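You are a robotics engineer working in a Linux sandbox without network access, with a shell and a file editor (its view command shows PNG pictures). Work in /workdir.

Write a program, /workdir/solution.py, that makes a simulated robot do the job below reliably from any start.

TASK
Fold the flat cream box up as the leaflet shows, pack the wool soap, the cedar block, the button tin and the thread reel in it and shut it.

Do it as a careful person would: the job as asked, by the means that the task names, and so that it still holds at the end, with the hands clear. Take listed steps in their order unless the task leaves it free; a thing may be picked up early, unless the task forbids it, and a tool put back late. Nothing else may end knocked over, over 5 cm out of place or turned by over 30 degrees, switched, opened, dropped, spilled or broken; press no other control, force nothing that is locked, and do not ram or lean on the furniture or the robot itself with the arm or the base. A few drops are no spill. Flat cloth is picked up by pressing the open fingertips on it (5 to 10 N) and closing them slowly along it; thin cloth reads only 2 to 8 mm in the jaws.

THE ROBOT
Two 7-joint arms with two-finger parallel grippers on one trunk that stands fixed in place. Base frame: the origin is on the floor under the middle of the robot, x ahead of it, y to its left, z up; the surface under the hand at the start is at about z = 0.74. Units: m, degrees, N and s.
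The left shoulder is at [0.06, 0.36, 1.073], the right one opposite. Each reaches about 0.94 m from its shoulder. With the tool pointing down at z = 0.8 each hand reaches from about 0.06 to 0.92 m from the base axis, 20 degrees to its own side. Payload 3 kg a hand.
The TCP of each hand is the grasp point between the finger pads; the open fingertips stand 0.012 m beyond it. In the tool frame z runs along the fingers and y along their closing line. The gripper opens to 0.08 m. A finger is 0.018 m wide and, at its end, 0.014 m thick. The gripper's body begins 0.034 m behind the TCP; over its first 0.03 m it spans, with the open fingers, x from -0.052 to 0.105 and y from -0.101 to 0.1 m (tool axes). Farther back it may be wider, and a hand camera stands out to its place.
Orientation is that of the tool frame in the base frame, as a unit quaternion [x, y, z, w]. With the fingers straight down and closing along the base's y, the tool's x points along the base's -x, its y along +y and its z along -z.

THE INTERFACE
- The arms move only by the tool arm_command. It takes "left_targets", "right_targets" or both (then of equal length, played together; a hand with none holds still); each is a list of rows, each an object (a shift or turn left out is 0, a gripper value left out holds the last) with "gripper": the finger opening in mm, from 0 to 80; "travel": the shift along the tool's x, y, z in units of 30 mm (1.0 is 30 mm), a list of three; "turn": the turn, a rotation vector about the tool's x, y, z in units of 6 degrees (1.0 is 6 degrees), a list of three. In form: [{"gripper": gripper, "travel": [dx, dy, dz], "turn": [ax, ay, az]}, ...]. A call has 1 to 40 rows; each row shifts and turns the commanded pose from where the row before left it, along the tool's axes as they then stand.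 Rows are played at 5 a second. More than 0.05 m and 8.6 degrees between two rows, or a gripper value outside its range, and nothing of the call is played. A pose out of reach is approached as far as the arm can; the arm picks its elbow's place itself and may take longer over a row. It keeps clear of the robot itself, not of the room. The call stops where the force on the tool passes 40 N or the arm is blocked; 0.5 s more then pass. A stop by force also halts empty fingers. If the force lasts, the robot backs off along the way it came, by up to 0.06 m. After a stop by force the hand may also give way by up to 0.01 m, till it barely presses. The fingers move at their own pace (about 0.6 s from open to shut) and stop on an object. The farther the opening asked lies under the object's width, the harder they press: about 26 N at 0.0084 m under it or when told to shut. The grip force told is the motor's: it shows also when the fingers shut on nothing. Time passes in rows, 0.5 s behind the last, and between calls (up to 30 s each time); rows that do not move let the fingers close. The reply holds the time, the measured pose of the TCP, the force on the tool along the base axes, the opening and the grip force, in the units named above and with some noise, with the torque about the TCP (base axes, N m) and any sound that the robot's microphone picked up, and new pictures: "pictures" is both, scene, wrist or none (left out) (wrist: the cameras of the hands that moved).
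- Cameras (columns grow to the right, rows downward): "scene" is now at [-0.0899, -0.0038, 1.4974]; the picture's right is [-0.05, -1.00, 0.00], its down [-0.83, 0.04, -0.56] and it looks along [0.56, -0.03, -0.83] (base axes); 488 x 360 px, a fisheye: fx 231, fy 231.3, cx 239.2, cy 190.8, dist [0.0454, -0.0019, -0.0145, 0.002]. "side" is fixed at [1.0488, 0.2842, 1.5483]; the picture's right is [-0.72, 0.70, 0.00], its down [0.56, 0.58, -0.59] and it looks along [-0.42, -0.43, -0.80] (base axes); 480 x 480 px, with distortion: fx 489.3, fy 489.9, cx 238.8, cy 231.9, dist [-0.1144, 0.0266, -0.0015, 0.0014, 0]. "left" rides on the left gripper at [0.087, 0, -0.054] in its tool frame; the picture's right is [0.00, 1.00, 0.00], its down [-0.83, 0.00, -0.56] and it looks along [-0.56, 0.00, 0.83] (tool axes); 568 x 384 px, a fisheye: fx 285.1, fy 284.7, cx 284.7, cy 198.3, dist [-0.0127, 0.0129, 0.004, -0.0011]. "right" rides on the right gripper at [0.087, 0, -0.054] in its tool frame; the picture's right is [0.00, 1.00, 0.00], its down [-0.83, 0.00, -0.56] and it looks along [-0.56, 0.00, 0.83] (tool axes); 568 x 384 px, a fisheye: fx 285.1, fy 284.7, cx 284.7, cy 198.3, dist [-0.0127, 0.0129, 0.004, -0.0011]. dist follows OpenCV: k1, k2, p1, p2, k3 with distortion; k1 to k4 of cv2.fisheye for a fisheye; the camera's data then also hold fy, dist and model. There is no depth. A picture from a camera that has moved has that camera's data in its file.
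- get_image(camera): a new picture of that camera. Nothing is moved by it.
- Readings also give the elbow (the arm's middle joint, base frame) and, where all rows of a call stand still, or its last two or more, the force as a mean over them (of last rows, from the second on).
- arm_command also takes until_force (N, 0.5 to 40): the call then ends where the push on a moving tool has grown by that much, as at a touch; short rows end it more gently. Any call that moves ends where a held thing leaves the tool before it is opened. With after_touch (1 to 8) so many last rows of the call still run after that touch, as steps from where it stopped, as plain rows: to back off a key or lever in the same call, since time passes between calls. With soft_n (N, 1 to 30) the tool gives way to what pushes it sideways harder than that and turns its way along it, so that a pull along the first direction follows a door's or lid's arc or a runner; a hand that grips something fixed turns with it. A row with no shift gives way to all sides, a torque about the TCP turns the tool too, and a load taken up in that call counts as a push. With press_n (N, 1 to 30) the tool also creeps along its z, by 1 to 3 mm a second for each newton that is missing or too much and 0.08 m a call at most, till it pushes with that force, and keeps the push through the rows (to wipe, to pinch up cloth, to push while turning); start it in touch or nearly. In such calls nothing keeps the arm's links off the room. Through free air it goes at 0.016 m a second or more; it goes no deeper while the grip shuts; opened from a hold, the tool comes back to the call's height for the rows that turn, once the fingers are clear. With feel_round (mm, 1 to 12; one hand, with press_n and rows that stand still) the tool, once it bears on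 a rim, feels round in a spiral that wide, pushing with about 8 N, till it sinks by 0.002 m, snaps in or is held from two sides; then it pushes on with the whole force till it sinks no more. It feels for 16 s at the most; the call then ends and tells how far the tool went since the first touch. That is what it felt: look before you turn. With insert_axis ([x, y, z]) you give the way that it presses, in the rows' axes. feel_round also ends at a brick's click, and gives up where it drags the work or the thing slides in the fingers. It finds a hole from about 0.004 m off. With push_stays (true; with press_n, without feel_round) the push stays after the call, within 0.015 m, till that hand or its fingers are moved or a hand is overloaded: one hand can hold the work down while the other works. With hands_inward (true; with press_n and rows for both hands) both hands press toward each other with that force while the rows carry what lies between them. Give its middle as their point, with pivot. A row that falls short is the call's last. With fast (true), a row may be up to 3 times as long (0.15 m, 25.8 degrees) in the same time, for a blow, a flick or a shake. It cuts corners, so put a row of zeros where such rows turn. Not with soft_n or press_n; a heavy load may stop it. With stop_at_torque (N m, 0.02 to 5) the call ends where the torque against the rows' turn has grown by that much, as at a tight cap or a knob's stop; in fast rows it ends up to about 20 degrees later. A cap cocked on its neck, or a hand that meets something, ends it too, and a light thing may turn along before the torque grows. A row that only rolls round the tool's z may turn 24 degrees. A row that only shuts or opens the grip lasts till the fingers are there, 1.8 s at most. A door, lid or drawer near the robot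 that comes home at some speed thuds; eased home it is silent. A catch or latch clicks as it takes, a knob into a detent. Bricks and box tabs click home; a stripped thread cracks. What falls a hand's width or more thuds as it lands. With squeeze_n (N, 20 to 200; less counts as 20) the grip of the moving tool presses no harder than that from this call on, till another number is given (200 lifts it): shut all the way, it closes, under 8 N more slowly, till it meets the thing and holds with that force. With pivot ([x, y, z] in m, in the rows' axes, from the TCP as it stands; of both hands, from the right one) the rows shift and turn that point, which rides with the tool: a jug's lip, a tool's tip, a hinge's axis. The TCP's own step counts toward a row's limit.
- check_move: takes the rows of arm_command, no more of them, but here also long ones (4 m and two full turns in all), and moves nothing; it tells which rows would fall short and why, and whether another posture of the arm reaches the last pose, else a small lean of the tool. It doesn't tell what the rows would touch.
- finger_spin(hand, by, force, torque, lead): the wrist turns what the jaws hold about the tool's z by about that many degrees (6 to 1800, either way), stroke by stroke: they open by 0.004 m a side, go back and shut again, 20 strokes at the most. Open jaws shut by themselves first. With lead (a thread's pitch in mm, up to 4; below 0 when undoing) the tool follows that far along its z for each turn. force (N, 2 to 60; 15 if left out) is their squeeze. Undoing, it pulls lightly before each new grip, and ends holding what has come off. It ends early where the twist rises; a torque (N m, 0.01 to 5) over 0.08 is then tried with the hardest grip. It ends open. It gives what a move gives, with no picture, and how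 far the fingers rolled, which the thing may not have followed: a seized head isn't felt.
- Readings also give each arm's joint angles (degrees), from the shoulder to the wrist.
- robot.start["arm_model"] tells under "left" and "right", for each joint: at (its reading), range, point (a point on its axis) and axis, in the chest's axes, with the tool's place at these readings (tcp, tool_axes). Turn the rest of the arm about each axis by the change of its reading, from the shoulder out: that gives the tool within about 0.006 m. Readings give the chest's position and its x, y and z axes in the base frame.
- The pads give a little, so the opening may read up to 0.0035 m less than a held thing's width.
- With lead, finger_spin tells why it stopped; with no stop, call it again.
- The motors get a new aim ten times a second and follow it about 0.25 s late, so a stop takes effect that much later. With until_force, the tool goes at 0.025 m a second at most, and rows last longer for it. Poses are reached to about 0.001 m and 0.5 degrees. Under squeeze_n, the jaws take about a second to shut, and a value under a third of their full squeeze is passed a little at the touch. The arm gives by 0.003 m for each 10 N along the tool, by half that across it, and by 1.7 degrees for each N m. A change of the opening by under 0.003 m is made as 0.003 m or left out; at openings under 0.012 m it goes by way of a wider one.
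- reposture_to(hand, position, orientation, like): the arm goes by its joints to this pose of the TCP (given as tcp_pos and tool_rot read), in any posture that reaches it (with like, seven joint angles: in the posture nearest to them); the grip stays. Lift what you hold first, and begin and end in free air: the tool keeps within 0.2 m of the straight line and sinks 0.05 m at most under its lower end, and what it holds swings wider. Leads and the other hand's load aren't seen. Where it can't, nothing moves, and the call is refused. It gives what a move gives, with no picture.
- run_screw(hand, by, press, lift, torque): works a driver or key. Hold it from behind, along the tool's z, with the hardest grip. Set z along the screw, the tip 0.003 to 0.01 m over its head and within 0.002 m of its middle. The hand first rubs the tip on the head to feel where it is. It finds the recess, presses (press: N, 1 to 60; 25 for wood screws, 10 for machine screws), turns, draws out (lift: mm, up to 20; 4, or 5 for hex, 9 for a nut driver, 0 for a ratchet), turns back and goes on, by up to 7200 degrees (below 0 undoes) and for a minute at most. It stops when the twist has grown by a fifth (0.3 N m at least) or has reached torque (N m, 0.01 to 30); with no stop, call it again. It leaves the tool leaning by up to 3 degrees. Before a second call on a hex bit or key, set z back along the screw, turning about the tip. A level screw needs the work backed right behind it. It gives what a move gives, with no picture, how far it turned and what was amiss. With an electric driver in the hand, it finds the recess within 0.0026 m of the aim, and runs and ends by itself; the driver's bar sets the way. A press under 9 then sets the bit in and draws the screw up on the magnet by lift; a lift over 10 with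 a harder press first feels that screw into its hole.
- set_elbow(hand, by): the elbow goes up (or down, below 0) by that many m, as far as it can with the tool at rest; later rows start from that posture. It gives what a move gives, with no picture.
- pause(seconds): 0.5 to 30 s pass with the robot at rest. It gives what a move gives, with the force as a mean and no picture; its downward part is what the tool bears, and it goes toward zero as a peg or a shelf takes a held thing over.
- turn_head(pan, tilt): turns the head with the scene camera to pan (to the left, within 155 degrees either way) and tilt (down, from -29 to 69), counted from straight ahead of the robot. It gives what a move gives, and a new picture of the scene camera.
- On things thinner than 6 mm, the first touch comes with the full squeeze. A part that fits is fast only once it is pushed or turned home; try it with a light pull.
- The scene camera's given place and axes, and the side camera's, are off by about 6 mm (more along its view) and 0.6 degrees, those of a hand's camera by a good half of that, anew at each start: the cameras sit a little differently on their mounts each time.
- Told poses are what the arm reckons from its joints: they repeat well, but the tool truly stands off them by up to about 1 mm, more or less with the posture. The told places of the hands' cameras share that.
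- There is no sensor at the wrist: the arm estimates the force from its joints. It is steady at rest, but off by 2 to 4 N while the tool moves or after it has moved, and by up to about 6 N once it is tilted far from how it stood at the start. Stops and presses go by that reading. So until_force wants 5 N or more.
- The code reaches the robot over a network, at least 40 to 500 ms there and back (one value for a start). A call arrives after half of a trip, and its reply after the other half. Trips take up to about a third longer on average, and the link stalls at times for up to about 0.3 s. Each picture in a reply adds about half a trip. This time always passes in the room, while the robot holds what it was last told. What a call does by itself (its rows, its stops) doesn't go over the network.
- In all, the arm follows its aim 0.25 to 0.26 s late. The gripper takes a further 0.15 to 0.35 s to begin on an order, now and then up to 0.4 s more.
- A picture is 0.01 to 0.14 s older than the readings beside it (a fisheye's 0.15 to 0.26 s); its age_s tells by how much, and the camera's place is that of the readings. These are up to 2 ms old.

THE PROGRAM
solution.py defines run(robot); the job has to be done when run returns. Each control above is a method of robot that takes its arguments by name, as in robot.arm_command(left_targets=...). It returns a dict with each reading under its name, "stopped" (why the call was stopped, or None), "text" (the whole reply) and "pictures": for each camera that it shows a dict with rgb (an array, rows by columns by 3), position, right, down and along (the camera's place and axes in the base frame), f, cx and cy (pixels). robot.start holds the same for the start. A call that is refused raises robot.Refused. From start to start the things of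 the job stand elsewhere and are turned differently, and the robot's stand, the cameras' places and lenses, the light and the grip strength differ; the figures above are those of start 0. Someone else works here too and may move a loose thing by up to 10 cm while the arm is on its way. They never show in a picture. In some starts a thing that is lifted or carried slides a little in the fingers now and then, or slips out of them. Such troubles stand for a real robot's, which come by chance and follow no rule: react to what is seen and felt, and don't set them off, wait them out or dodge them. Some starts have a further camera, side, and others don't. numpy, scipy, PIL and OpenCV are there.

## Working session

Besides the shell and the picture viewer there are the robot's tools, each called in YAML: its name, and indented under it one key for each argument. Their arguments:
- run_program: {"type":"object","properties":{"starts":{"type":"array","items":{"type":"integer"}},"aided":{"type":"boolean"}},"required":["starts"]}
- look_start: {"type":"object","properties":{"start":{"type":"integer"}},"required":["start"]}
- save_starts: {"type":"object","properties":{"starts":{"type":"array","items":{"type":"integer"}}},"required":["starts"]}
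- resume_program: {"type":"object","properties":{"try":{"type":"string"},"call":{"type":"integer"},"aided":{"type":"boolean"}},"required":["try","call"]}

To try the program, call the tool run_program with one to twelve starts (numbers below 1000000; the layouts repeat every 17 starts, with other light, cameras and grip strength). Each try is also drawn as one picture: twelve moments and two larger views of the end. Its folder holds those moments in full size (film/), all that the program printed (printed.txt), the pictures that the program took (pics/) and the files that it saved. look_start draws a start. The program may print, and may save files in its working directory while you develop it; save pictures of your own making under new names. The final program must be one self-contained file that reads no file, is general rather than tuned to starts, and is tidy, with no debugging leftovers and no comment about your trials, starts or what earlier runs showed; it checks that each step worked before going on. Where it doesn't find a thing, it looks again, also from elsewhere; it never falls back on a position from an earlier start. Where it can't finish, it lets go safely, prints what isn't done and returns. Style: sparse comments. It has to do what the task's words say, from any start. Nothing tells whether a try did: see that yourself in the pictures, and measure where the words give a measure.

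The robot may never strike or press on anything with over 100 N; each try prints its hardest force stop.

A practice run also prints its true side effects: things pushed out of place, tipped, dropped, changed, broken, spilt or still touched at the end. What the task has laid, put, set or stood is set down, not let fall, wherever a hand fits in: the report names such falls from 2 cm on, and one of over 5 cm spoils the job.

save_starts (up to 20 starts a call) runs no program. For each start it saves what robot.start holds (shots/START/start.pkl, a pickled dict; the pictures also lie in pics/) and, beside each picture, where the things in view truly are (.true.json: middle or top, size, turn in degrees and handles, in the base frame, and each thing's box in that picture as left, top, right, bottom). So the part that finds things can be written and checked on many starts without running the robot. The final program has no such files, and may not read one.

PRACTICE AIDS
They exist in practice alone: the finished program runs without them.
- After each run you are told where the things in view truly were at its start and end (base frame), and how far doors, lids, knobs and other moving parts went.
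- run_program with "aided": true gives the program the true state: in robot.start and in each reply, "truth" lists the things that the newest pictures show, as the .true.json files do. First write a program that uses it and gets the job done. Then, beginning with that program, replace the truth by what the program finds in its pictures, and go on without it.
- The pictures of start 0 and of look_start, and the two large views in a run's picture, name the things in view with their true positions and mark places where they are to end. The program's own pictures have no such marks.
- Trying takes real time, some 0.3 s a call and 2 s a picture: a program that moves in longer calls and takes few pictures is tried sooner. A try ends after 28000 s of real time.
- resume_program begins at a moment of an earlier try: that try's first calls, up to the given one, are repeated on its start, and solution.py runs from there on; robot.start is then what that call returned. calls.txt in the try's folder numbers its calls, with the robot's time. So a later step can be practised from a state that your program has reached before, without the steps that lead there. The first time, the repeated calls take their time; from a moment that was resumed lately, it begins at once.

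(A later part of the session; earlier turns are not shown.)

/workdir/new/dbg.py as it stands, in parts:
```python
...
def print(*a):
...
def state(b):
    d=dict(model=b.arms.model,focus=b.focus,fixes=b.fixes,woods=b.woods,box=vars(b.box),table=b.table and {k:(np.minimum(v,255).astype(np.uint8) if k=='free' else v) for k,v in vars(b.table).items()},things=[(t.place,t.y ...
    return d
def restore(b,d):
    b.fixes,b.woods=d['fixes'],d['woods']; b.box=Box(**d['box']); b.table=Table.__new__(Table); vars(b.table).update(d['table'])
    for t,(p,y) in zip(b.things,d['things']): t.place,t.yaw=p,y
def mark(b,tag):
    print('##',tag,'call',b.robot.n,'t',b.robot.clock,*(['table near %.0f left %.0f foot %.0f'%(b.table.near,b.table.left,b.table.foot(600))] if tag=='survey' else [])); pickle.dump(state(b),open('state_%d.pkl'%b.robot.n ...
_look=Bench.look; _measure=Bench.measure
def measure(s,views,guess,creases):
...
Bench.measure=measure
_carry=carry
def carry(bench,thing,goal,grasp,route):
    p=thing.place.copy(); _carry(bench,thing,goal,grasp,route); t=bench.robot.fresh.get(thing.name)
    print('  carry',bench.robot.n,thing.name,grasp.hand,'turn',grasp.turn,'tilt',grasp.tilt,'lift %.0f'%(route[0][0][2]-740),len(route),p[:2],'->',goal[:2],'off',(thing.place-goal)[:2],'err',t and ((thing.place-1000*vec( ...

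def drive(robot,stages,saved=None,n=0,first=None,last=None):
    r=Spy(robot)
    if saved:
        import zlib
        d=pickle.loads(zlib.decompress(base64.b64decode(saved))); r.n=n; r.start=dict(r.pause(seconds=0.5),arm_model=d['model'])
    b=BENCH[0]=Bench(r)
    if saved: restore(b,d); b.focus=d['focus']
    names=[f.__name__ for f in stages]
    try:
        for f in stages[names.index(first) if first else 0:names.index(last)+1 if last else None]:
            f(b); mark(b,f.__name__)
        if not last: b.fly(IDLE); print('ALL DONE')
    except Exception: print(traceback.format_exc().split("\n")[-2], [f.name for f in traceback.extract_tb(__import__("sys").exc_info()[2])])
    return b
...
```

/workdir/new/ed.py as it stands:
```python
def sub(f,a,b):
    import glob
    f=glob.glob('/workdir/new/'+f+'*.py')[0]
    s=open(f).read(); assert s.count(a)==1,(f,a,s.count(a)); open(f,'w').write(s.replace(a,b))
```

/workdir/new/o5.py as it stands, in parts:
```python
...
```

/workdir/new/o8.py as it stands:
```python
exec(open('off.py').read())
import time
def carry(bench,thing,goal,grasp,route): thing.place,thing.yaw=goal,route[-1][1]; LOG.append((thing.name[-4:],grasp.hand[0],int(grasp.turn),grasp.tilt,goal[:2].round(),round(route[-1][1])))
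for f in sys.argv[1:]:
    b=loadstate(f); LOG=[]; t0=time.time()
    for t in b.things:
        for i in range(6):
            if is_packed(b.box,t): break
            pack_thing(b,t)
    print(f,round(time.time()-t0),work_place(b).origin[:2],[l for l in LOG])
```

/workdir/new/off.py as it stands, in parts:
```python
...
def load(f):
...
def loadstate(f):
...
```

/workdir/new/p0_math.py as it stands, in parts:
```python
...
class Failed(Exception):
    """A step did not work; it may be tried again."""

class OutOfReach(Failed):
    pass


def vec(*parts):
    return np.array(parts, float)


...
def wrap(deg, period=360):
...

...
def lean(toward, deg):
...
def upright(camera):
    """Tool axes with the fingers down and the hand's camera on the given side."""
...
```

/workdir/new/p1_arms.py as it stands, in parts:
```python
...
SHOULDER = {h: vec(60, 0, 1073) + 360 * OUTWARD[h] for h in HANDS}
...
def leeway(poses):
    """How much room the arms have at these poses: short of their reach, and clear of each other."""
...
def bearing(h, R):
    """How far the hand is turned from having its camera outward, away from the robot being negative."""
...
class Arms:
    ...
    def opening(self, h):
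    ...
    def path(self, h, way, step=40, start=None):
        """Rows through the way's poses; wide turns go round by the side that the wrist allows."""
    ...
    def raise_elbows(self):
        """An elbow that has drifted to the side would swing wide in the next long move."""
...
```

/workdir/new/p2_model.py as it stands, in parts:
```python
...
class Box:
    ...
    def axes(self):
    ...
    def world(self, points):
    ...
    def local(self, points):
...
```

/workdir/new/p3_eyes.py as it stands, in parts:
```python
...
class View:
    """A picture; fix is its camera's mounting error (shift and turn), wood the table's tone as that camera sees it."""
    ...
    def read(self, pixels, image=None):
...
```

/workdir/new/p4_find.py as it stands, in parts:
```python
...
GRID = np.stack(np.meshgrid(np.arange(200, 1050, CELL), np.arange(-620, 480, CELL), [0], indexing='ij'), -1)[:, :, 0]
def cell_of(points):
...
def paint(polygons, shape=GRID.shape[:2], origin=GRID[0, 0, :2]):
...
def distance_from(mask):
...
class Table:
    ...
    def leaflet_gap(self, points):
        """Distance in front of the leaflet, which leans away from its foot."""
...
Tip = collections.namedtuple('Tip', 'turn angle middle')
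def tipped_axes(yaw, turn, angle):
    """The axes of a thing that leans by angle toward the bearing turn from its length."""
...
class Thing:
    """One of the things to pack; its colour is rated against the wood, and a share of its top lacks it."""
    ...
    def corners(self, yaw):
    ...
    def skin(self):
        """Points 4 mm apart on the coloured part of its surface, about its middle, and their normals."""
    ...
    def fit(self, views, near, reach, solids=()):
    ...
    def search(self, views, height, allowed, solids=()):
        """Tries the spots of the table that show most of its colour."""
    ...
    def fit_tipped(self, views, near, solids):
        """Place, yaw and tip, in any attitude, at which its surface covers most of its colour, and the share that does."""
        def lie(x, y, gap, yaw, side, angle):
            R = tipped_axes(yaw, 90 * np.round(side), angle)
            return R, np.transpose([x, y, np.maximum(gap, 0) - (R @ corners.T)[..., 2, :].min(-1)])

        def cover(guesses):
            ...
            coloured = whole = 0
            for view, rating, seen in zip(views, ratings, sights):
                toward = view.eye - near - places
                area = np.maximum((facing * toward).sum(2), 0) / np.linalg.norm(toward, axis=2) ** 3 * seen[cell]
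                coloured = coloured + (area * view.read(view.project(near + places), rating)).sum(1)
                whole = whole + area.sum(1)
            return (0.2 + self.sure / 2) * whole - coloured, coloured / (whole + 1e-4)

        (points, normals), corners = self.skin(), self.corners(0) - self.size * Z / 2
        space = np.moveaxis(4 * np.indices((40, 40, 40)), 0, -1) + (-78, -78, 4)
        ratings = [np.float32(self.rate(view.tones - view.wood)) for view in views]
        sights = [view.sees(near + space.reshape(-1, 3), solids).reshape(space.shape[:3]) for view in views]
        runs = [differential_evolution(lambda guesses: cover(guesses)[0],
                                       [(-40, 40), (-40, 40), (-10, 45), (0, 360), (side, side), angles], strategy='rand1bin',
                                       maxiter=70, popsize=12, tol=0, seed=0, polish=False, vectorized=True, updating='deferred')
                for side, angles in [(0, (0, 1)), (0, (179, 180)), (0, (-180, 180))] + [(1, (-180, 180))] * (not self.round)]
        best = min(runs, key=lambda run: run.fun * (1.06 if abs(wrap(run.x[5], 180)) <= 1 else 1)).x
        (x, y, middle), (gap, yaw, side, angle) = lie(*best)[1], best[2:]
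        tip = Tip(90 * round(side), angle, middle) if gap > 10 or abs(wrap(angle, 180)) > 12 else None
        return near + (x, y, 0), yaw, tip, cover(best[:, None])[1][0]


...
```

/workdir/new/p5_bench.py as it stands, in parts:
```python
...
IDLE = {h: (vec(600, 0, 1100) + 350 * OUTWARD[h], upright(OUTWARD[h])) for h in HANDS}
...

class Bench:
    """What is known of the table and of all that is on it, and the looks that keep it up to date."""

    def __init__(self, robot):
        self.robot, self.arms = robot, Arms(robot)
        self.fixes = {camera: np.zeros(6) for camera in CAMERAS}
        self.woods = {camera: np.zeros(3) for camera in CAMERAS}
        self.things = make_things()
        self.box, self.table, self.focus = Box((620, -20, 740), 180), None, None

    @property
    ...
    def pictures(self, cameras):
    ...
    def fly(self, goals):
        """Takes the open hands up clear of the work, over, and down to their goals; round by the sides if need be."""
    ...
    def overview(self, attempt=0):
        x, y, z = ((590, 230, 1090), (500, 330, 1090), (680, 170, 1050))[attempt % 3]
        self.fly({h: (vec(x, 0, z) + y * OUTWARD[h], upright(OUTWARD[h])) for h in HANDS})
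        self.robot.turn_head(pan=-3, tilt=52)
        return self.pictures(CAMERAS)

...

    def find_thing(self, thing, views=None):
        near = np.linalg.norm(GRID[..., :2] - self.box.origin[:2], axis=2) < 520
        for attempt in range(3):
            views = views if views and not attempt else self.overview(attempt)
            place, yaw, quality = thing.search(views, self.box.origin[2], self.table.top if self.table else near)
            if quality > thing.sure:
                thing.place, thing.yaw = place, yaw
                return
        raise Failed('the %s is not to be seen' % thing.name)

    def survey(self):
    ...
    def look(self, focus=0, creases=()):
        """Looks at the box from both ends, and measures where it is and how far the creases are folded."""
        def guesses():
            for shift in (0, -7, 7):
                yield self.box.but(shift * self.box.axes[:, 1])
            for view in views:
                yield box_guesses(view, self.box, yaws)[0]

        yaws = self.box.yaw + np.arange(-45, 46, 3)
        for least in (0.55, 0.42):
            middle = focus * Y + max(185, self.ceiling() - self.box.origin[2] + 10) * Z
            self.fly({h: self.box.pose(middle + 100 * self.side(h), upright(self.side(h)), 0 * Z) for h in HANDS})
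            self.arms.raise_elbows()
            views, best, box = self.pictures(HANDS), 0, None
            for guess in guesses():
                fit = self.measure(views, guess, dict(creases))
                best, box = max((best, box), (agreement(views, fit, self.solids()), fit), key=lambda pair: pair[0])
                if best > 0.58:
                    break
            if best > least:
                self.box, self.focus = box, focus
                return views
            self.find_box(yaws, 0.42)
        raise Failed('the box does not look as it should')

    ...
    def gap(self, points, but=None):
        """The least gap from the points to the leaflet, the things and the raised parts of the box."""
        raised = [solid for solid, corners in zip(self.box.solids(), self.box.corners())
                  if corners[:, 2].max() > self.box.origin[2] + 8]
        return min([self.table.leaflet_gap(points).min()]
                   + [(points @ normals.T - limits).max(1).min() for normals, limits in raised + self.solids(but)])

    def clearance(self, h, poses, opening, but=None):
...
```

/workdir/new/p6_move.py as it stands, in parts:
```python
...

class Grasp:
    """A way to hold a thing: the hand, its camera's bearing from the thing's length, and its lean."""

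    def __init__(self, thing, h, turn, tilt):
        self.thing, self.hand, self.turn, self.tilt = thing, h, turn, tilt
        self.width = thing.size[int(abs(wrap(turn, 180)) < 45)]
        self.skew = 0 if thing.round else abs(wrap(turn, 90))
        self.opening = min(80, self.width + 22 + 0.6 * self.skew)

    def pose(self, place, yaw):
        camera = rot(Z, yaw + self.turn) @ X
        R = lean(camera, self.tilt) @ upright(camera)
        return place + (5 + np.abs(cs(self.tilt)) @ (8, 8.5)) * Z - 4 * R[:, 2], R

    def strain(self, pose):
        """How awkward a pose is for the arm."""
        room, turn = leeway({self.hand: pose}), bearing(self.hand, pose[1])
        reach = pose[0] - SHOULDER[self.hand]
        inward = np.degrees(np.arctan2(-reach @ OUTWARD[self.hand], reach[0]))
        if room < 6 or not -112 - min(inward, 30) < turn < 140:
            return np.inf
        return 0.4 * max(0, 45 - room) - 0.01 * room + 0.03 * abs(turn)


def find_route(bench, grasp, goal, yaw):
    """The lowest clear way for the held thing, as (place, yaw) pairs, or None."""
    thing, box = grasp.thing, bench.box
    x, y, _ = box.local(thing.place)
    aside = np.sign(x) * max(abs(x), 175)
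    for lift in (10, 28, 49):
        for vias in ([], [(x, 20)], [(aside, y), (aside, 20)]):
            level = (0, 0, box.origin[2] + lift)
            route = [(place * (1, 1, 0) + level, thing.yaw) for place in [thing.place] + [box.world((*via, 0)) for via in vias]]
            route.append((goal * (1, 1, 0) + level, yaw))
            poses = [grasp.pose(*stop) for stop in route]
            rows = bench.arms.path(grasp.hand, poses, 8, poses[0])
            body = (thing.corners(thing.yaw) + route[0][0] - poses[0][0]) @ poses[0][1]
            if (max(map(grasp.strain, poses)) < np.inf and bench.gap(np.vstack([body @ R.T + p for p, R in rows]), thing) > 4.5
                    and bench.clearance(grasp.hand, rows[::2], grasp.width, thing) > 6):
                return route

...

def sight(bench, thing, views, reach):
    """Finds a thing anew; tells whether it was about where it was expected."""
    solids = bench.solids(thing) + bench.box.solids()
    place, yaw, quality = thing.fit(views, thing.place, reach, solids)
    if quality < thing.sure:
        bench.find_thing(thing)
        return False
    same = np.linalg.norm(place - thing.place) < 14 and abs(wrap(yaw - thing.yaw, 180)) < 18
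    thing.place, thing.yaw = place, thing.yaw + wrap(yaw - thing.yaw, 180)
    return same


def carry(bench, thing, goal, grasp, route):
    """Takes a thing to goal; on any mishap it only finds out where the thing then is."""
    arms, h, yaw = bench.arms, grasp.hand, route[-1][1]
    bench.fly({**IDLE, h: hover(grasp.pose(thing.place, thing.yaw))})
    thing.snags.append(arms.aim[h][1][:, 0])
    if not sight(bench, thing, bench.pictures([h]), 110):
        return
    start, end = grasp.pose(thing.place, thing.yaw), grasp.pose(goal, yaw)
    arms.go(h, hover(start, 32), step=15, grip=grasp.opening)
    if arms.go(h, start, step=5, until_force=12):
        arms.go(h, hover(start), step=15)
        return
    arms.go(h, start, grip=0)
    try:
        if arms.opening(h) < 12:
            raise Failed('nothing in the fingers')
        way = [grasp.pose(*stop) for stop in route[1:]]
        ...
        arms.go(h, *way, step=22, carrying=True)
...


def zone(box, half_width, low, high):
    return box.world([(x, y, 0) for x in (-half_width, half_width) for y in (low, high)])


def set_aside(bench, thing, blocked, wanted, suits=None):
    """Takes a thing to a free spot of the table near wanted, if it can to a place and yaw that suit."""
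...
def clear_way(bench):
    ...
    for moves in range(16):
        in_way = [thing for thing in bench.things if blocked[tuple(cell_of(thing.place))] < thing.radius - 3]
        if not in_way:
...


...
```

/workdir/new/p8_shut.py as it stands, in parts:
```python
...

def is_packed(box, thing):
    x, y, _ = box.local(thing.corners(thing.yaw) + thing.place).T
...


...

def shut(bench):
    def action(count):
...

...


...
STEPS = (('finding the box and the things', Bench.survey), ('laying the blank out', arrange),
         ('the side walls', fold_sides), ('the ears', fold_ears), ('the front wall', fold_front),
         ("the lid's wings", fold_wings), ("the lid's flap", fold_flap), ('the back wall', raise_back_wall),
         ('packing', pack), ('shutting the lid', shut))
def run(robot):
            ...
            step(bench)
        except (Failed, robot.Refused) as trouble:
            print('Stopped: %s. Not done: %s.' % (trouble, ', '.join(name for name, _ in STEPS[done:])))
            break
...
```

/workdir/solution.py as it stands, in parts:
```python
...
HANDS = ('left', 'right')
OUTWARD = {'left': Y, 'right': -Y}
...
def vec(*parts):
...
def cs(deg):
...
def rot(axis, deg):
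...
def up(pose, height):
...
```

```bash
cd /workdir/new && python3 - <<'E'
from ed import sub
s=open('p6_move.py').read()
a=s.index('class Grasp:'); b=s.index('def zone(')
s=s[:a]+'''class Grasp:
    """A way to hold a thing: the hand, its camera's bearing from the thing's length, and its lean.

    A tipped thing is set down with another lean, which lays it flat or nearly so.
    """

    def __init__(self, thing, h, turn, tilt, slack):
        self.thing, self.hand, self.turn, self.tilt = thing, h, turn, tilt
        self.width = thing.size[int(abs(wrap(turn, 180)) < 45)]
        skew = 0 if thing.round else abs(wrap(turn, 90))
        self.opening = min(80, self.width + slack + 0.6 * skew)
        self.rise, flat = 0, tilt
        if thing.tip:
            angle = thing.tip.angle * cs(turn - thing.tip.turn)[0]
            depths = thing.size[[2, thing.tip.turn // 90]] / 2 / (np.abs(cs(angle)) + 1e-6)
            self.rise, flat = thing.tip.middle + depths.min() - thing.size[2], wrap(tilt - angle + 14, 180) - 14
        self.last_tilt = np.clip(flat, -47, 19)
        self.cost = abs(tilt) + 1.2 * skew + 0.3 * self.width - 5 * slack + 1.5 * abs(flat - self.last_tilt)

    def pose(self, place, yaw, last=False):
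        camera, (tilt, rise) = rot(Z, yaw + self.turn) @ X, (self.last_tilt, 0) if last else (self.tilt, self.rise)
        R = lean(camera, tilt) @ upright(camera)
        return place + (5 + rise + np.abs(cs(tilt)) @ (8, 8.5)) * Z - 4 * R[:, 2], R

    def strain(self, pose):
        """How awkward a pose is for the arm."""
        room, turn = leeway({self.hand: pose}), bearing(self.hand, pose[1])
        reach = pose[0] - SHOULDER[self.hand]
        inward = np.degrees(np.arctan2(-reach @ OUTWARD[self.hand], reach[0]))
        if room < 6 or not -112 - min(inward, 30) < turn < 140:
            return np.inf
        return 0.4 * max(0, 45 - room) - 0.01 * room + 0.03 * abs(turn)


def hover(pose, distance=80):
    return pose[0] - distance * pose[1][:, 2], pose[1]


def level_with(pose, other):
    return up(pose, other[0][2] - pose[0][2])


def find_way(bench, grasp, goal, yaw):
    """The hand's poses on the lowest clear way to above the goal, or None."""
    thing, box = grasp.thing, bench.box
    x, y, _ = box.local(thing.place)
    aside = np.sign(x) * max(abs(x), 175)
    for lift in (10, 28, 49):
        for vias in ([], [(x, 20)], [(aside, y), (aside, 20)]):
            poses = [grasp.pose(box.world((*via, lift)), thing.yaw) for via in [(x, y)] + vias]
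            poses += [level_with(grasp.pose(goal, yaw, last), poses[0]) for last in (False, True)]
            rows = bench.arms.path(grasp.hand, poses, 8, poses[0])
            body = (thing.body() + box.world((x, y, lift)) - poses[0][0]) @ poses[0][1]
            if (max(map(grasp.strain, poses)) < np.inf and bench.gap(np.vstack([body @ R.T + p for p, R in rows]), thing) > 4.5
                    and bench.clearance(grasp.hand, rows[::2], grasp.width, thing) > 6):
                return poses[1:]


def rated_grasps(bench, thing, packing):
    """The grasps that the thing can be taken with where it lies, each with its cost."""
    turns = range(0, 180, 30) if thing.round else [0] if packing else (0, 15, 30, 72, 90, 108, 150, 165)
    turns = [thing.tip.turn] if thing.tip else turns
    tilts = (0, -10, -19, 10) + (() if packing else (-29, -38, -47, 19))
    for h, turn, tilt in itertools.product(HANDS, np.r_[turns, np.add(turns, 180)], tilts):
        for slack in (22, 10):
            grasp = Grasp(thing, h, turn, tilt, slack)
            start = grasp.pose(thing.place, thing.yaw)
            cost = grasp.cost + grasp.strain(start) + 12 * sum(start[1][:, 0] @ camera > 0.8 for camera in thing.snags)
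            room = bench.clearance(h, [start], grasp.opening, thing) if cost < np.inf else 0
            if room > slack / 11 and bench.clearance(h, [hover(start, 45), hover(start), up(hover(start), 60)], 80, thing) > 2:
                yield cost + 2 * max(0, 15 - room), grasp
                break


def plan_carry(bench, thing, goals, cameras=None, suits=None):
    """The easiest way to the first goal that has one; cameras tells, by hand, how the hand may face there."""
    grasps = list(rated_grasps(bench, thing, bool(cameras)))
    for goal in goals:
        options = []
        for cost, grasp in grasps:
            if cameras:
                yaws = [np.degrees(np.arctan2(c[1], c[0])) - grasp.turn for c in cameras[grasp.hand]]
            else:
                yaws = thing.yaw + vec(0, -30, 30, -60, 60, -90, 90)
            for yaw in yaws:
                askew = 0.03 * abs(wrap(yaw - thing.yaw)) + 0.25 * abs(wrap(yaw, 180)) * (not thing.round)
                options.append((cost + askew + grasp.strain(grasp.pose(goal, yaw, True)), grasp, yaw))
        clear = ((grasp, yaw) for cost, grasp, yaw in sorted(options, key=lambda option: option[0]) if cost < np.inf
                 and bench.clearance(grasp.hand, [grasp.pose(goal, yaw, True)], 0 if cameras else grasp.opening, thing) > 2
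                 and (not suits or suits(*goal, yaw)))
        for grasp, yaw in itertools.islice(clear, 6):
            way = find_way(bench, grasp, goal, yaw)
            if way:
                return goal, yaw, grasp, way


def sight(bench, thing, views, reach, leeway=14):
    """Finds a thing anew; tells whether it was about where it was expected."""
    solids = bench.solids(thing) + bench.box.solids()
    place, yaw, quality = thing.fit(views, thing.place, reach, solids)
    if quality < thing.sure or np.linalg.norm(place - thing.place) > 14 or abs(wrap(yaw - thing.yaw, 180)) > 18 * (not thing.round) + 180 * thing.round:
        bench.inspect(thing)
        return False
    thing.place, thing.yaw = place, thing.yaw + wrap(yaw - thing.yaw, 180)
    return True


def carry(bench, thing, goal, yaw, grasp, way):
    """Takes a thing to goal; after any mishap it only finds out where and how the thing then lies."""
    arms, h = bench.arms, grasp.hand
    bench.fly({**IDLE, h: hover(grasp.pose(thing.place, thing.yaw))})
    thing.snags.append(arms.aim[h][1][:, 0])
    if not thing.tip and not sight(bench, thing, bench.pictures([h]), 110):
        return
    start, end = grasp.pose(thing.place, thing.yaw), grasp.pose(goal, yaw, True)
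    arms.go(h, hover(start, 45), hover(start, 45), step=15, grip=grasp.opening)
    if arms.go(h, start, step=5, until_force=12):
        arms.go(h, hover(start), step=15)
        return bench.inspect(thing)
    arms.go(h, start, grip=0)
    try:
        if arms.opening(h) < 12:
            raise Failed('nothing in the fingers')
        arms.go(h, level_with(start, way[0]), step=10, carrying=True)
        arms.go(h, *way, step=22, carrying=True)
        thing.snags = []
    except Failed as trouble:
        print('%s: %s' % (thing.name, trouble))
    if arms.opening(h) > 12:
        arms.go(h, level_with(arms.aim[h], up(end, -1)), step=5, until_force=8, carrying=True)
    arrived = not thing.tip and np.linalg.norm(arms.pose(h)[0] - end[0]) < 5
    thing.place, thing.yaw = goal + (arms.aim[h][0] - end[0]) * (1, 1, 0), yaw * (not thing.round)
    arms.go(h, arms.aim[h], grip=max(arms.opening(h), grasp.width) + 8)
    arms.go(h, hover(arms.aim[h]), step=14)
    arms.go(h, arms.aim[h], grip=80)
    if arrived:
        sight(bench, thing, bench.pictures([h]), 60)
    else:
        bench.inspect(thing)


'''+s[b:]
s=s.replace("def sight(bench, thing, views, reach, leeway=14):","def sight(bench, thing, views, reach):").replace(" > 18 * (not thing.round) + 180 * thing.round:"," > 18:")
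open('p6_move.py','w').write(s)
sub('p6',"for thing in bench.things if blocked[tuple(cell_of(thing.place))] < thing.radius - 3]","for thing in bench.things if blocked[tuple(cell_of(thing.place))] < thing.radius - 3]")
sub('p5','''    def find_thing(self, thing, views=None):
        near = np.linalg.norm(GRID[..., :2] - self.box.origin[:2], axis=2) < 520
        for attempt in range(3):
            views = views if views and not attempt else self.overview(attempt)
            place, yaw, quality = thing.search(views, self.box.origin[2], self.table.top if self.table else near)
            if quality > thing.sure:
                thing.place, thing.yaw = place, yaw
                return
        raise Failed('the %s is not to be seen' % thing.name)
''','''    def find_thing(self, thing, views):
        near = np.linalg.norm(GRID[..., :2] - self.box.origin[:2], axis=2) < 520
        for attempt in range(3):
            place, yaw, quality = thing.search(self.overview(attempt) if attempt else views, self.box.origin[2], near)
            if quality > thing.sure:
                thing.place, thing.yaw = place, yaw
                return
        raise Failed('the %s is not to be seen' % thing.name)

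    def inspect(self, thing):
        """Finds a thing that has been moved or has fallen, however it has come to lie."""
        near, thing.tip = thing.place * (1, 1, 0) + self.box.origin * Z, None
        close = self.look(40)
        solids = self.solids(thing) + self.box.solids()
        for attempt in range(4):
            views = close + self.overview(attempt)
            guess = thing.search(views, near[2], self.table.top, solids) if attempt else thing.fit(views, near, 110, solids)
            place, yaw, tip, quality = thing.fit_tipped(views, guess[0], solids)
            if quality > thing.sure:
                thing.place, thing.yaw = (place, yaw) if tip else thing.fit(views, place, 6, solids)[:2]
                thing.tip = tip
                return
        raise Failed('the %s is not to be seen' % thing.name)
''')
s=open('p8_shut.py').read()
a=s.index('def is_packed('); b=s.index('def shut(')
s=s[:a]+'''def is_inside(box, points):
    x, y, _ = box.local(points).T
    return np.abs(x).max() < 71 and -48 < y.min() and y.max() < 59


def is_packed(box, thing):
    return thing.body()[:, 2].max() < 37 and is_inside(box, thing.body() + thing.place)


def is_astray(box, thing):
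    askew = abs(wrap(thing.yaw - box.yaw, 180)) * (not thing.round)
    return thing.tip or askew > 15 or np.linalg.norm(box.local(thing.place) - thing.slot) > 10


def free_slots(bench, thing):
    """Its own place in the box, or the nearest ones that no other thing takes up."""
    box, shape = bench.box, thing.skin()[0] @ bench.box.axes.T
    shifts = sorted(itertools.product(range(-84, 85, 7), range(-70, 71, 7), [0]), key=np.linalg.norm)
    places = [box.world(thing.slot + shift) for shift in shifts]
    return [place for place in places
            if is_inside(box, shape + place) and gap_to(bench.solids(thing), shape + place) > 3][:12]


def plan_packing(bench, thing):
    x, y, _ = bench.box.axes.T
    cameras = {bench.front: [-y], bench.back: []} if thing.round else dict.fromkeys(HANDS, (x, -x))
    slots = free_slots(bench, thing)
    crowded = any(is_packed(bench.box, other) and is_astray(bench.box, other) for other in bench.things if other is not thing)
    return None if thing.tip else plan_carry(bench, thing, slots if crowded else slots[:1], cameras)


def pack_thing(bench, thing):
    """Takes a thing to its place in the box, or else to a spot from where that can be done."""
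    @functools.lru_cache(None)
    def can_pack_from(*lie):
        now = thing.place, thing.yaw, thing.tip
        thing.place, thing.yaw, thing.tip = vec(*lie[:3]), lie[3], None
        plan = plan_packing(bench, thing)
        thing.place, thing.yaw, thing.tip = now
        return bool(plan)

    box, plan = bench.box, plan_packing(bench, thing)
    if plan:
        return carry(bench, thing, *plan)
    beside = box.world((np.sign(box.local(thing.place)[0]) * 150, -70, 0))
    blocked = distance_from(paint(box.corners() + [zone(box, 125, -100, 250)]))
    thing.stations.append(thing.place)
    for station in thing.stations:
        blocked[np.linalg.norm(GRID[..., :2] - station[:2], axis=2) < 25] = 0
    set_aside(bench, thing, blocked, beside, can_pack_from)


def pack(bench):
    tidied = []
    for _ in range(24):
        left = [thing for thing in bench.things if not is_packed(bench.box, thing)]
        if not left:
            return
        strays = [thing for thing in bench.things if thing not in left and is_astray(bench.box, thing) and tidied.count(thing) < 2]
        tidied += strays[:1]
        first = (strays + left)[0]
        attempt(bench, 'packing the ' + first.name, pack_thing, bench, first)
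        views = bench.look(40, {'back wall': (21, 54)})
        for thing in bench.things:
            if is_packed(bench.box, thing) and not thing.tip:
                sight(bench, thing, views, 30)
    raise Failed('the %s is not in the box' % left[0].name)


'''+s[b:]
open('p8_shut.py','w').write(s)
sub('p5','''        return min([self.table.leaflet_gap(points).min()]
                   + [(points @ normals.T - limits).max(1).min() for normals, limits in raised + self.solids(but)])
''','''        return min(self.table.leaflet_gap(points).min(), gap_to(raised + self.solids(but), points))
''')
sub('p5','''

class Bench:''','''

def gap_to(solids, points):
    return min((points @ normals.T - limits).max(1).min() for normals, limits in solids)


class Bench:''')
s=open('dbg.py').read()
a=s.index('_carry=carry'); b=s.index('def drive')
s=s[:a]+'''_carry=carry
def carry(bench,thing,goal,yaw,grasp,way):
    p=thing.place.copy(); _carry(bench,thing,goal,yaw,grasp,way); t=bench.robot.fresh.get(thing.name)
    print('  carry',bench.robot.n,thing.name,grasp.hand,'turn',grasp.turn,'tilt',grasp.tilt,'lift %.0f'%(way[0][0][2]-757),len(way),p[:2],'->',goal[:2],'off',(thing.place-goal)[:2],'err',t and ((thing.place-1000*vec(*t['centre']))[:2],round(wrap(thing.yaw-t['yaw'],180)*(not thing.round)),t['tilt']))
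_inspect=Bench.inspect
def inspect(s,thing):
    _inspect(s,thing); t=s.robot.T.get(thing.name)
    print('  INSPECT',s.robot.n,thing.name,s.box.local(thing.place)[:2].round(),'%.0f'%wrap(thing.yaw-s.box.yaw,180),thing.tip and vec(*thing.tip).round(),t and 'e%s z%.0f tilt %d'%((thing.place-1000*vec(*t['centre']))[:2].round(),1000*t['centre'][2]-740,t['tilt']))
    pickle.dump(state(s),open('state_%d.pkl'%s.robot.n,'wb'))
Bench.inspect=inspect
_ft=Thing.fit_tipped
def ft(t,views,near,solids):
    r=_ft(t,views,near,solids); b=BENCH[0]
    pickle.dump(dict(views=[(v.camera,v.picture,v.hands) for v in views],state=state(b),near=near,name=t.name,truth=b.robot.T.get(t.name),r=r[:2]),open('tip_%03d.pkl'%b.robot.n,'wb')); return r
Thing.fit_tipped=ft

'''+s[b:]
s=s.replace("things=[(t.place,t.yaw) for t in b.things])","things=[(t.place,t.yaw) for t in b.things],tips=[t.tip and tuple(t.tip) for t in b.things])")
s=s.replace("t.place,t.yaw=p,y\ndef mark","t.place,t.yaw=p,y\n    for t,k in zip(b.things,d.get('tips',[])): t.tip=k and Tip(*k)\ndef mark")
open('dbg.py','w').write(s)
s=open('off.py').read()
s=s.replace("t.place,t.yaw=p,y\n    return b\n","t.place,t.yaw=p,y\n    for t,k in zip(b.things,s.get('tips',[])): t.tip=k and Tip(*k)\n    return b\n")
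open('off.py','w').write(s)
for f in ('o4.py','o8.py','o5.py'):
    s=open(f).read(); s=s.replace("def carry(bench,thing,goal,grasp,route): thing.place,thing.yaw=goal,route[-1][1]","def carry(bench,thing,goal,yaw,grasp,way): thing.place,thing.yaw,thing.tip=goal,yaw*(not thing.round),None").replace('route[-1][1]','yaw'); open(f,'w').write(s)
E
python3 o8.py ../runs/107_start30/state_312.pkl ../runs/107_start28/state_292.pkl ../runs/103_start41/state_277.pkl
cat > extra.py <<'E'
STAGES=[s for _,s in STEPS]
DROPS=DROPLIST
_c2=carry
def carry(bench,thing,goal,yaw,grasp,way):
    k=thing.name.split()[1]; arms=bench.arms
    if k not in DROPS or abs(bench.box.local(goal)[0])>60: return _c2(bench,thing,goal,yaw,grasp,way)
    go=arms.go
    def go2(h,*w,**o):
        if o.get('step')==22:
            x=DROPS.pop(k); ps=arms.path(h,w,1); s=np.sign(bench.box.local(ps[0][0])[0])
            go(h,next((p for p in ps if s*bench.box.local(p[0]+8*p[1][:,2])[0]<x),ps[-1]),step=22); go(h,arms.aim[h],grip=60); go(h,up(arms.aim[h],25)); go(h,arms.aim[h],grip=0); raise Failed('DROP')
        return go(h,*w,**o)
    arms.go=go2
    try: return _c2(bench,thing,goal,yaw,grasp,way)
    finally: del arms.go
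E
cp extra.py drop.tpl; sed -i "s/DROPLIST/dict(soap=70,block=88,tin=74,reel=76)/" extra.py; ./bld 103_start41 277 pack pack
```

```text
../runs/107_start30/state_312.pkl 8 [612.  55.] [('soap', 'r', 252, -29, array([796., -24.]), 133), ('soap', 'r', 210, -10, array([796., -76.]), 193), ('soap', 'r', 180, -19, array([594.,  61.]), -180), ('lock', 'l', 288, -38, array([796.,  64.]), 32), ('lock', 'l', 0, -10, array([666.,  64.]), 0), (' tin', 'l', 60, 0, array([661.,  19.]), 30), ('reel', 'l', 90, 0, array([598.,  17.]), 0)]
../runs/107_start28/state_292.pkl 3 [570.   64.7] [('soap', 'r', 0, 19, array([744., -32.]), 238), ('soap', 'r', 0, 0, array([536.,  68.]), 3), ('lock', 'l', 0, 0, array([608.,  75.]), 3), (' tin', 'l', 90, 0, array([605.,  30.]), 3), ('reel', 'l', 90, 0, array([542.,  24.]), 3)]
../runs/103_start41/state_277.pkl 3 [570. 119.] [('soap', 'l', 195, -29, array([744., 188.]), 178), ('soap', 'l', 0, 0, array([543., 127.]), 180), ('lock', 'l', 0, 10, array([615., 130.]), 180), (' tin', 'l', 90, 0, array([610.,  85.]), 0), ('reel', 'l', 30, 0, array([547.,  83.]), 60)]
```

resume_program:
  try: "103_start41"
  call: 277
  aided: true

```text
start 41: the program ran to its end; ended at 1372 s after 536 calls; force stops 0; side effects: cb reel on the floor; pressed on wall right with the arm or base; picture: runs/110_start41/film.png
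truly, at the start (base frame, m): flat cream box middle [0.593, 0.107, 0.741], turned -180.0 degrees; wool soap middle [0.833, -0.011, 0.749], turned 116.0 degrees; flat cream box inside top [0.593, 0.105, 0.743], turned -180.0 degrees; cedar block middle [0.814, 0.106, 0.749], turned -40.0 degrees; button tin middle [0.41, 0.187, 0.749], turned -52.0 degrees; thread reel middle [0.399, -0.024, 0.75], turned 178.0 degrees; flat cream box inner wall middle [0.592, 0.239, 0.741], turned to -0.0 degrees (shut 90.0, open 0.0); flat cream box wall top middle [0.592, 0.216, 0.741], turned to -0.0 degrees (shut 90.0, open 0.0); box leaflet middle [0.584, -0.37, 0.873], turned -174.0 degrees; flat cream box front wall middle [0.592, 0.193, 0.741], turned to -0.0 degrees (shut 90.0, open 0.0); flat cream box right front ear middle [0.491, 0.194, 0.741], turned to 0.0 degrees (shut 90.0, open 0.0); flat cream box left front ear middle [0.693, 0.195, 0.741], turned to 0.0 degrees (shut 90.0, open 0.0); flat cream box lid flap middle [0.595, -0.137, 0.741], turned to 0.0 degrees (shut 90.0, open 0.0); flat cream box lid middle [0.594, -0.06, 0.741], turned to -0.0 degrees (shut 90.0, open 0.0); flat cream box right lid wing middle [0.503, -0.063, 0.741], turned to 0.0 degrees (shut 90.0, open 0.0); flat cream box left lid wing middle [0.685, -0.062, 0.741], turned to 0.0 degrees (shut 90.0, open 0.0)
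truly, at the end (base frame, m): flat cream box middle [0.588, 0.116, 0.741], turned 179.0 degrees; wool soap middle [0.55, 0.124, 0.752], turned 179.0 degrees; flat cream box inside top [0.588, 0.114, 0.743], turned 179.0 degrees; cedar block middle [0.623, 0.126, 0.752], turned 179.0 degrees; button tin middle [0.618, 0.083, 0.752], turned -139.0 degrees; thread reel middle [0.72, 2.466, 0.016], turned -1.0 degrees; flat cream box lid flap middle [0.585, -0.099, 0.831], turned to 44.9 degrees (shut 90.0, open 0.0); flat cream box lid middle [0.586, -0.04, 0.788], turned to -1.0 degrees (shut 90.0, open 0.0); flat cream box wall top middle [0.589, 0.179, 0.781], turned to 81.3 degrees (shut 90.0, open 0.0); flat cream box left lid wing middle [0.662, -0.037, 0.802], turned to 96.3 degrees (shut 90.0, open 0.0); flat cream box right lid wing middle [0.51, -0.035, 0.802], turned to 94.7 degrees (shut 90.0, open 0.0); flat cream box inner wall middle [0.589, 0.175, 0.762], turned to 97.5 degrees (shut 90.0, open 0.0); flat cream box front wall middle [0.589, 0.182, 0.761], turned to 89.3 degrees (shut 90.0, open 0.0); flat cream box left front ear middle [0.647, 0.178, 0.762], turned to 89.5 degrees (shut 90.0, open 0.0); flat cream box back wall middle [0.587, 0.032, 0.751], turned to 28.4 degrees (shut 90.0, open 0.0); flat cream box left back ear middle [0.647, 0.051, 0.761], turned to 87.9 degrees (shut 90.0, open 0.0)
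truly, parts that move: flat cream box inner wall turns from 90 (shut) to 0 (open) degrees: -0 at the start, -0 to 97.6 on the way, 97.5 at the end; flat cream box wall top turns from 90 (shut) to 0 (open) degrees: -0 at the start, -0 to 81.3 on the way, 81.3 at the end; flat cream box front wall turns from 90 (shut) to 0 (open) degrees: -0 at the start, -0 to 89.3 on the way, 89.3 at the end; flat cream box right front ear turns from 90 (shut) to 0 (open) degrees: 0 at the start, 0 to 0 on the way, 0 at the end; flat cream box left front ear turns from 90 (shut) to 0 (open) degrees: 0 at the start, 0 to 89.5 on the way, 89.5 at the end; flat cream box lid flap turns from 90 (shut) to 0 (open) degrees: 0 at the start, 0 to 44.9 on the way, 44.9 at the end; flat cream box lid turns from 90 (shut) to 0 (open) degrees: -0 at the start, -1 to 0.5 on the way, -1 at the end; flat cream box right lid wing turns from 90 (shut) to 0 (open) degrees: 0 at the start, 0 to 94.8 on the way, 94.7 at the end
```

```bash
cd /workdir/new && sed -i 's/cur\[:14\]+cur\[14:\]\[-8:\]/cur[:24]+cur[24:][-4:]/; s/            if s: cur.append/            if s and not re.fullmatch(r" back=[34].( flap=\\S+)?",s): cur.append/' sm && ./sm
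```

```text
01:28:46
=== 110_start41
   290 soap l195/-29/31 832,-11 off 1,1 e 0,0,-1,0; wool soap: DROP; INSPECT 317 wool soap [-47. -35.] -7 [  0. -96.  29.] e[3. 0.] z31 tilt 90; 317 soap l180/0/49 745,189 off 83,26 e 3,0,45,90; H326; INSPECT 339 wool soap [-48. -40.] -2 [ 0. 90. 31.] e[1. 0.] z31 tilt 90; 339 soap l180/-19/89 626,154 off -118,-34 e 1,0,78,90; INSPECT 362 wool soap [-145.  -60.] 29 None e[-1. -0.] z9 tilt 0; 362 soap l180/-47/91 626,154 off -21,-10 e -1,-0,0,0; 378 soap l180/0/49 723,174 off 1,0 e 0,-0,1,0; cedar block: DROP; INSPECT 405 cedar block [-163.   27.] -40 None e[0. 0.] z9 tilt 180; 405 block l0/10/50 811,105 off 127,-40 e ; 421 block l180/0/49 740,87 off 0,0 e 1,0,1,180; button tin: DROP; INSPECT 453 button tin [ 58. -14.] 47 [  0. 180.  41.] e[ 1. -0.] z39 tilt 29; 453 tin l90/0/49 380,187 off -88,48 e 1,-0,0,29; INSPECT 465 wool soap [ 33. -10.] -8 None e[2. 1.] z12 tilt 0; INSPECT 483 button tin [ 57. -13.] -2 [  0. 179.  40.] e[ 2. -1.] z39 tilt 29; 483 tin l180/0/60 520,130 off 97,-59 e 2,-1,0,29; INSPECT 495 wool soap [ 33. -10.] -8 None e[2. 1.] z12 tilt 0; INSPECT 514 button tin [149. -68.] 1 None e[ 1. -1.] z9 tilt 0; 514 tin l0/0/59 521,129 off 5,-2 e 1,-1,0,0; 530 tin l150/0/49 429,186 off 0,-1 e -0,-2,0,0; STOP 805 stopped in row 4 (right hand): the arm was blocked (forearm on something outside); the commanded pose is now t; STOP 808 stopped in row 3 (right hand): the arm was blocked (forearm on something outside); the commanded pose is now t; 813 back=28 Rbe=89(93); <run_path>.Failed: the thread reel is not in the box ['drive', 'pack']
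```

```bash
cd /workdir/new && grep -E '^(32[2-8]|46[6-9]|47[0-6]) ' ../runs/110_start41/trace.txt | cut -c1-110; grep -E '^[5-8][0-9][0-9] ' ../runs/110_start41/trace.txt | awk '{print $1,$3,$NF}' | sed -n '18,200p' | awk 'NR%9==0' | tr '\n' ';'
```

```text
322 605 fly<carry L[-70.1 -32.9 121.2] lag[-0.2 -0.4 -0.2] F[-1 0 0] g80 R[-23.8 467.8 348.6] lag[-0.8 -0.4 0.
323 607 carry<carry L[-58.7 -34 88.5] lag[-0.1 -0.1 0.2] F[-1 0 -1] g46 e-351
324 609 carry<carry L[-43.5 -36.1 46.2] lag[0.6 -0.4 0.4] F[0 0 1] g46 e-351
325 611 carry<carry L[-43.5 -36.1 46.2] lag[0.6 -0.3 0.4] F[-1 0 -0] g36 e-351
326 612 carry<carry L[-44 -35.4 84 ] lag[0 0 0] F[0 0 -2] g26 e-351
327 614 carry<carry L[-44.5 -35.5 62.1] lag[0 0 0] F[-3 0 -1] g0 e-351
328 616 carry<carry L[-44.1 -35.4 62.2] lag[0.3 0.2 0 ] F[-3 0 -2] g44 e-351
466 839 fly<carry L[58.7 -14.1 116 ] lag[1 -0.7 -0.7] F[-1 -1 0] g80 R[-27.9 465.4 347.3] lag[-0.1 0 -0.5] F[0
467 841 carry<carry L[57.7 -13.3 82.4] lag[0 0.1 0.7] F[-1 -1 -1] g64 e-347
468 843 carry<carry L[57.2 -13.6 40.4] lag[0 0 0] F[0 0 -0] g64 e-347
469 845 carry<carry L[58 -13.3 116.4] lag[0.4 0 -0.3] F[-2 0 1] g64 e-347
470 847 fly<look L[58.4 -13.4 169.6] lag[0.8 -0.1 -0.5] F[-1 -1 -0] g64 R[-28 465.3 347.1] lag[-0.2 -0.1 -0.1]
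471 850 fly<look L[0.6 -60 180 ] lag[0.7 -0.1 -0.1] F[-1 0 -1] g80 R[0.2 140.4 179.8] lag[0.2 0.4 -0.3] F[-1 2
474 853 fly<overview L[-11 -114.8 338.1] lag[0.4 -0.5 0.3] F[-1 -1 0] g80 R[-16.3 345.4 338.6] lag[0.2 -0.2 0.
539 go2<carry e-346;548 go2<carry e-346;565 carry<carry e-342;580 fly<look e-346;591 fly<look e-344;608 carry<carry e-339;625 carry<carry e-335;640 fly<look e-355;651 carry<carry e-160;666 ease_off<attempt e-423;685 fly<overview e-426;703 fly<overview e-424;715 fly<look e-160;733 fly<carry e-400;749 ease_off<attempt e-431;768 fly<overview e-426;786 fly<overview e-425;800 fly<overview e-353;
```

```bash
cd /workdir/new && python3 - <<'E'
from ed import sub
sub('p0','''class OutOfReach(Failed):
    pass
''','''class OutOfReach(Failed):
    pass


class Lost(Exception):
    """A thing is nowhere to be seen, so the job cannot be finished."""
''')
sub('p5','''                thing.tip = tip
                return
        raise Failed(''','''                thing.tip = tip
                return
        raise Lost(''')
sub('p8','''        except (Failed, robot.Refused) as trouble:
            print('Stopped''','''        except (Failed, Lost, robot.Refused) as trouble:
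            print('Stopped''')
sub('p5','''((590, 230, 1090), (500, 330, 1090), (680, 170, 1050))''','''((590, 230, 1090), (530, 290, 1060), (680, 170, 1050))''')
sub('p5','''        self.robot.turn_head(pan=-3, tilt=52)
''','''        self.arms.raise_elbows()
        self.robot.turn_head(pan=-3, tilt=52)
''')
s=open('p4_find.py').read()
a=s.index("        runs = [differential"); b=s.index("        return near + (x, y, 0), yaw, tip")
s=s[:a]+'''        flat = [solve(6, 0, angles) for angles in ((0, 1), (179, 180))]
        free = [solve(45, turn, (-180, 180)) for turn in ([0] if self.round else [0, 90])]
        best = min([(1.06 * run.fun, *run.x) for run in flat] + [(run.fun, *run.x) for run in free])[1:]
        (x, y, middle), (gap, yaw, turn, angle) = lie(*best)[1], best[2:]
        tip = Tip(int(turn), angle, middle) if gap > 10 or abs(wrap(angle, 180)) > 12 else None
'''+s[b:]
s=s.replace("cover(best[:, None])[1][0]","cover(vec(best).T)[1][0]")
s=s.replace('''def lie(x, y, gap, yaw, side, angle):
            R = tipped_axes(yaw, 90 * np.round(side), angle)''','''def lie(x, y, gap, yaw, turn, angle):
            R = tipped_axes(yaw, turn, angle)''')
s=s.replace('''        (points, normals), corners = self.skin()''','''        def solve(gap, turn, angles):
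            bounds = (-40, 40), (-40, 40), (-10, gap), (0, 360), (turn, turn), angles
            return differential_evolution(lambda guesses: cover(guesses)[0], bounds, strategy='rand1bin', maxiter=80, popsize=12,
                                          tol=0, seed=0, polish=False, vectorized=True, updating='deferred')

        (points, normals), corners = self.skin()''')
open('p4_find.py','w').write(s)
E
cat > t4.py <<'E'
exec(open('off.py').read())
for f in sorted(glob.glob(sys.argv[1]+'/tip_*.pkl')):
    d=pickle.load(open(f,'rb')); b=loadstate(f); views=[]
    for c,p,h in d['views']: v=View(c,p,[],b.fixes[c],b.woods[c]); v.hands=h; views.append(v)
    t=[t for t in b.things if t.name==d['name']][0]; T=d['truth']; solids=b.solids(t)+b.box.solids()
    p,yaw,tip,q=t.fit_tipped(views,d['near'],solids)
    print(f[-7:-4],t.name,b.box.local(p)[:2].round(),'e',(p[:2]-1000*vec(*T['centre'][:2])).round(),'yaw %.0f'%yaw,tip and vec(*tip).round(),'q %.2f'%q,'flat %.2f'%t.fit(views,p,6,solids)[2],'true',T['centre'][2],T['yaw'],T['tilt'])
E
python3 t4.py ../runs/110_start41 | head -24
```

```text
317 wool soap [-47. -34.] e [ 3. -1.] yaw 2 [  0. -97.  29.] q 0.79 flat 0.60 true 0.771 128.0 90
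339 wool soap [-51. -39.] e [ 4. -1.] yaw 170 [ 0. 99. 32.] q 0.75 flat 0.54 true 0.771 99.0 90
362 wool soap [-145.  -60.] e [-1. -0.] yaw 207 None q 0.72 flat 0.77 true 0.749 -152.0 0
405 cedar block [-163.   27.] e [ 0. -0.] yaw 140 None q 0.80 flat 0.87 true 0.749 141.0 180
448 button tin [-45. -16.] e [103.   2.] yaw 181 None q 0.00 flat 0.28 true 0.779 -56.0 29
453 button tin [ 58. -13.] e [ 1. -1.] yaw 356 [   0. -151.   40.] q 0.94 flat 0.17 true 0.779 -56.0 29
465 wool soap [ 35. -10.] e [1. 1.] yaw 180 None q 0.81 flat 0.46 true 0.752 179.0 0
478 button tin [-36.  -9.] e [94. -5.] yaw 271 None q 0.00 flat 0.28 true 0.779 -56.0 29
483 button tin [ 57. -13.] e [ 1. -1.] yaw 163 [  0. -24.  40.] q 0.93 flat 0.14 true 0.779 -56.0 29
495 wool soap [ 36. -10.] e [0. 1.] yaw 180 None q 0.81 flat 0.42 true 0.752 179.0 0
514 button tin [149. -68.] e [ 1. -1.] yaw 270 None q 0.86 flat 0.91 true 0.749 -79.0 0
558 thread reel [59. 61.] e [13. 16.] yaw 143 [  0. 143.  58.] q 0.34 flat 0.12 true 0.774 159.0 67
578 thread reel [72. 61.] e [-1. 16.] yaw 264 [  0. 123.  35.] q 0.31 flat 0.18 true 0.774 159.0 67
598 thread reel [65. 62.] e [ 6. 15.] yaw 266 [   0. -151.   58.] q 0.33 flat 0.15 true 0.774 159.0 67
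618 thread reel [66. 63.] e [ 6. 15.] yaw 288 [   0. -144.   59.] q 0.33 flat 0.15 true 0.774 159.0 67
638 thread reel [76. 66.] e [ 3. 12.] yaw 261 [  0. -77.  33.] q 0.37 flat 0.16 true 0.771 173.0 66
661 thread reel [ 49. 113.] e [ -183. -2463.] yaw 80 [   0. -149.   17.] q 0.00 flat 0.04 true 0.016 -1.0 90
682 thread reel [ 47. 119.] e [ -181. -2468.] yaw 266 None q 0.00 flat 0.02 true 0.016 -1.0 90
702 thread reel [ 47. 120.] e [ -181. -2470.] yaw 85 [ 0. 35. 18.] q 0.00 flat 0.01 true 0.016 -1.0 90
723 thread reel [ 45. 118.] e [ -179. -2467.] yaw 91 [ 0. 29. 17.] q 0.00 flat 0.02 true 0.016 -1.0 90
743 thread reel [ 50. 118.] e [ -184. -2469.] yaw 270 [  0. -32.  17.] q 0.00 flat 0.03 true 0.016 -1.0 90
764 thread reel [ 50. 119.] e [ -184. -2468.] yaw 263 [  0. 151.  17.] q 0.00 flat 0.03 true 0.016 -1.0 90
784 thread reel [ 47. 120.] e [ -181. -2469.] yaw 93 [   0. -152.   17.] q 0.00 flat 0.02 true 0.016 -1.0 90
804 thread reel [ 47. 123.] e [ -181. -2472.] yaw 278 [  0. 146.  19.] q 0.00 flat 0.04 true 0.016 -1.0 90
```

```bash
cd /workdir/new && sed "s/DROPLIST/dict(soap=30,block=104,tin=48,reel=102)/" drop.tpl > extra.py; ./bld 103_start41 277 pack pack
```

```text
(no output)
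```

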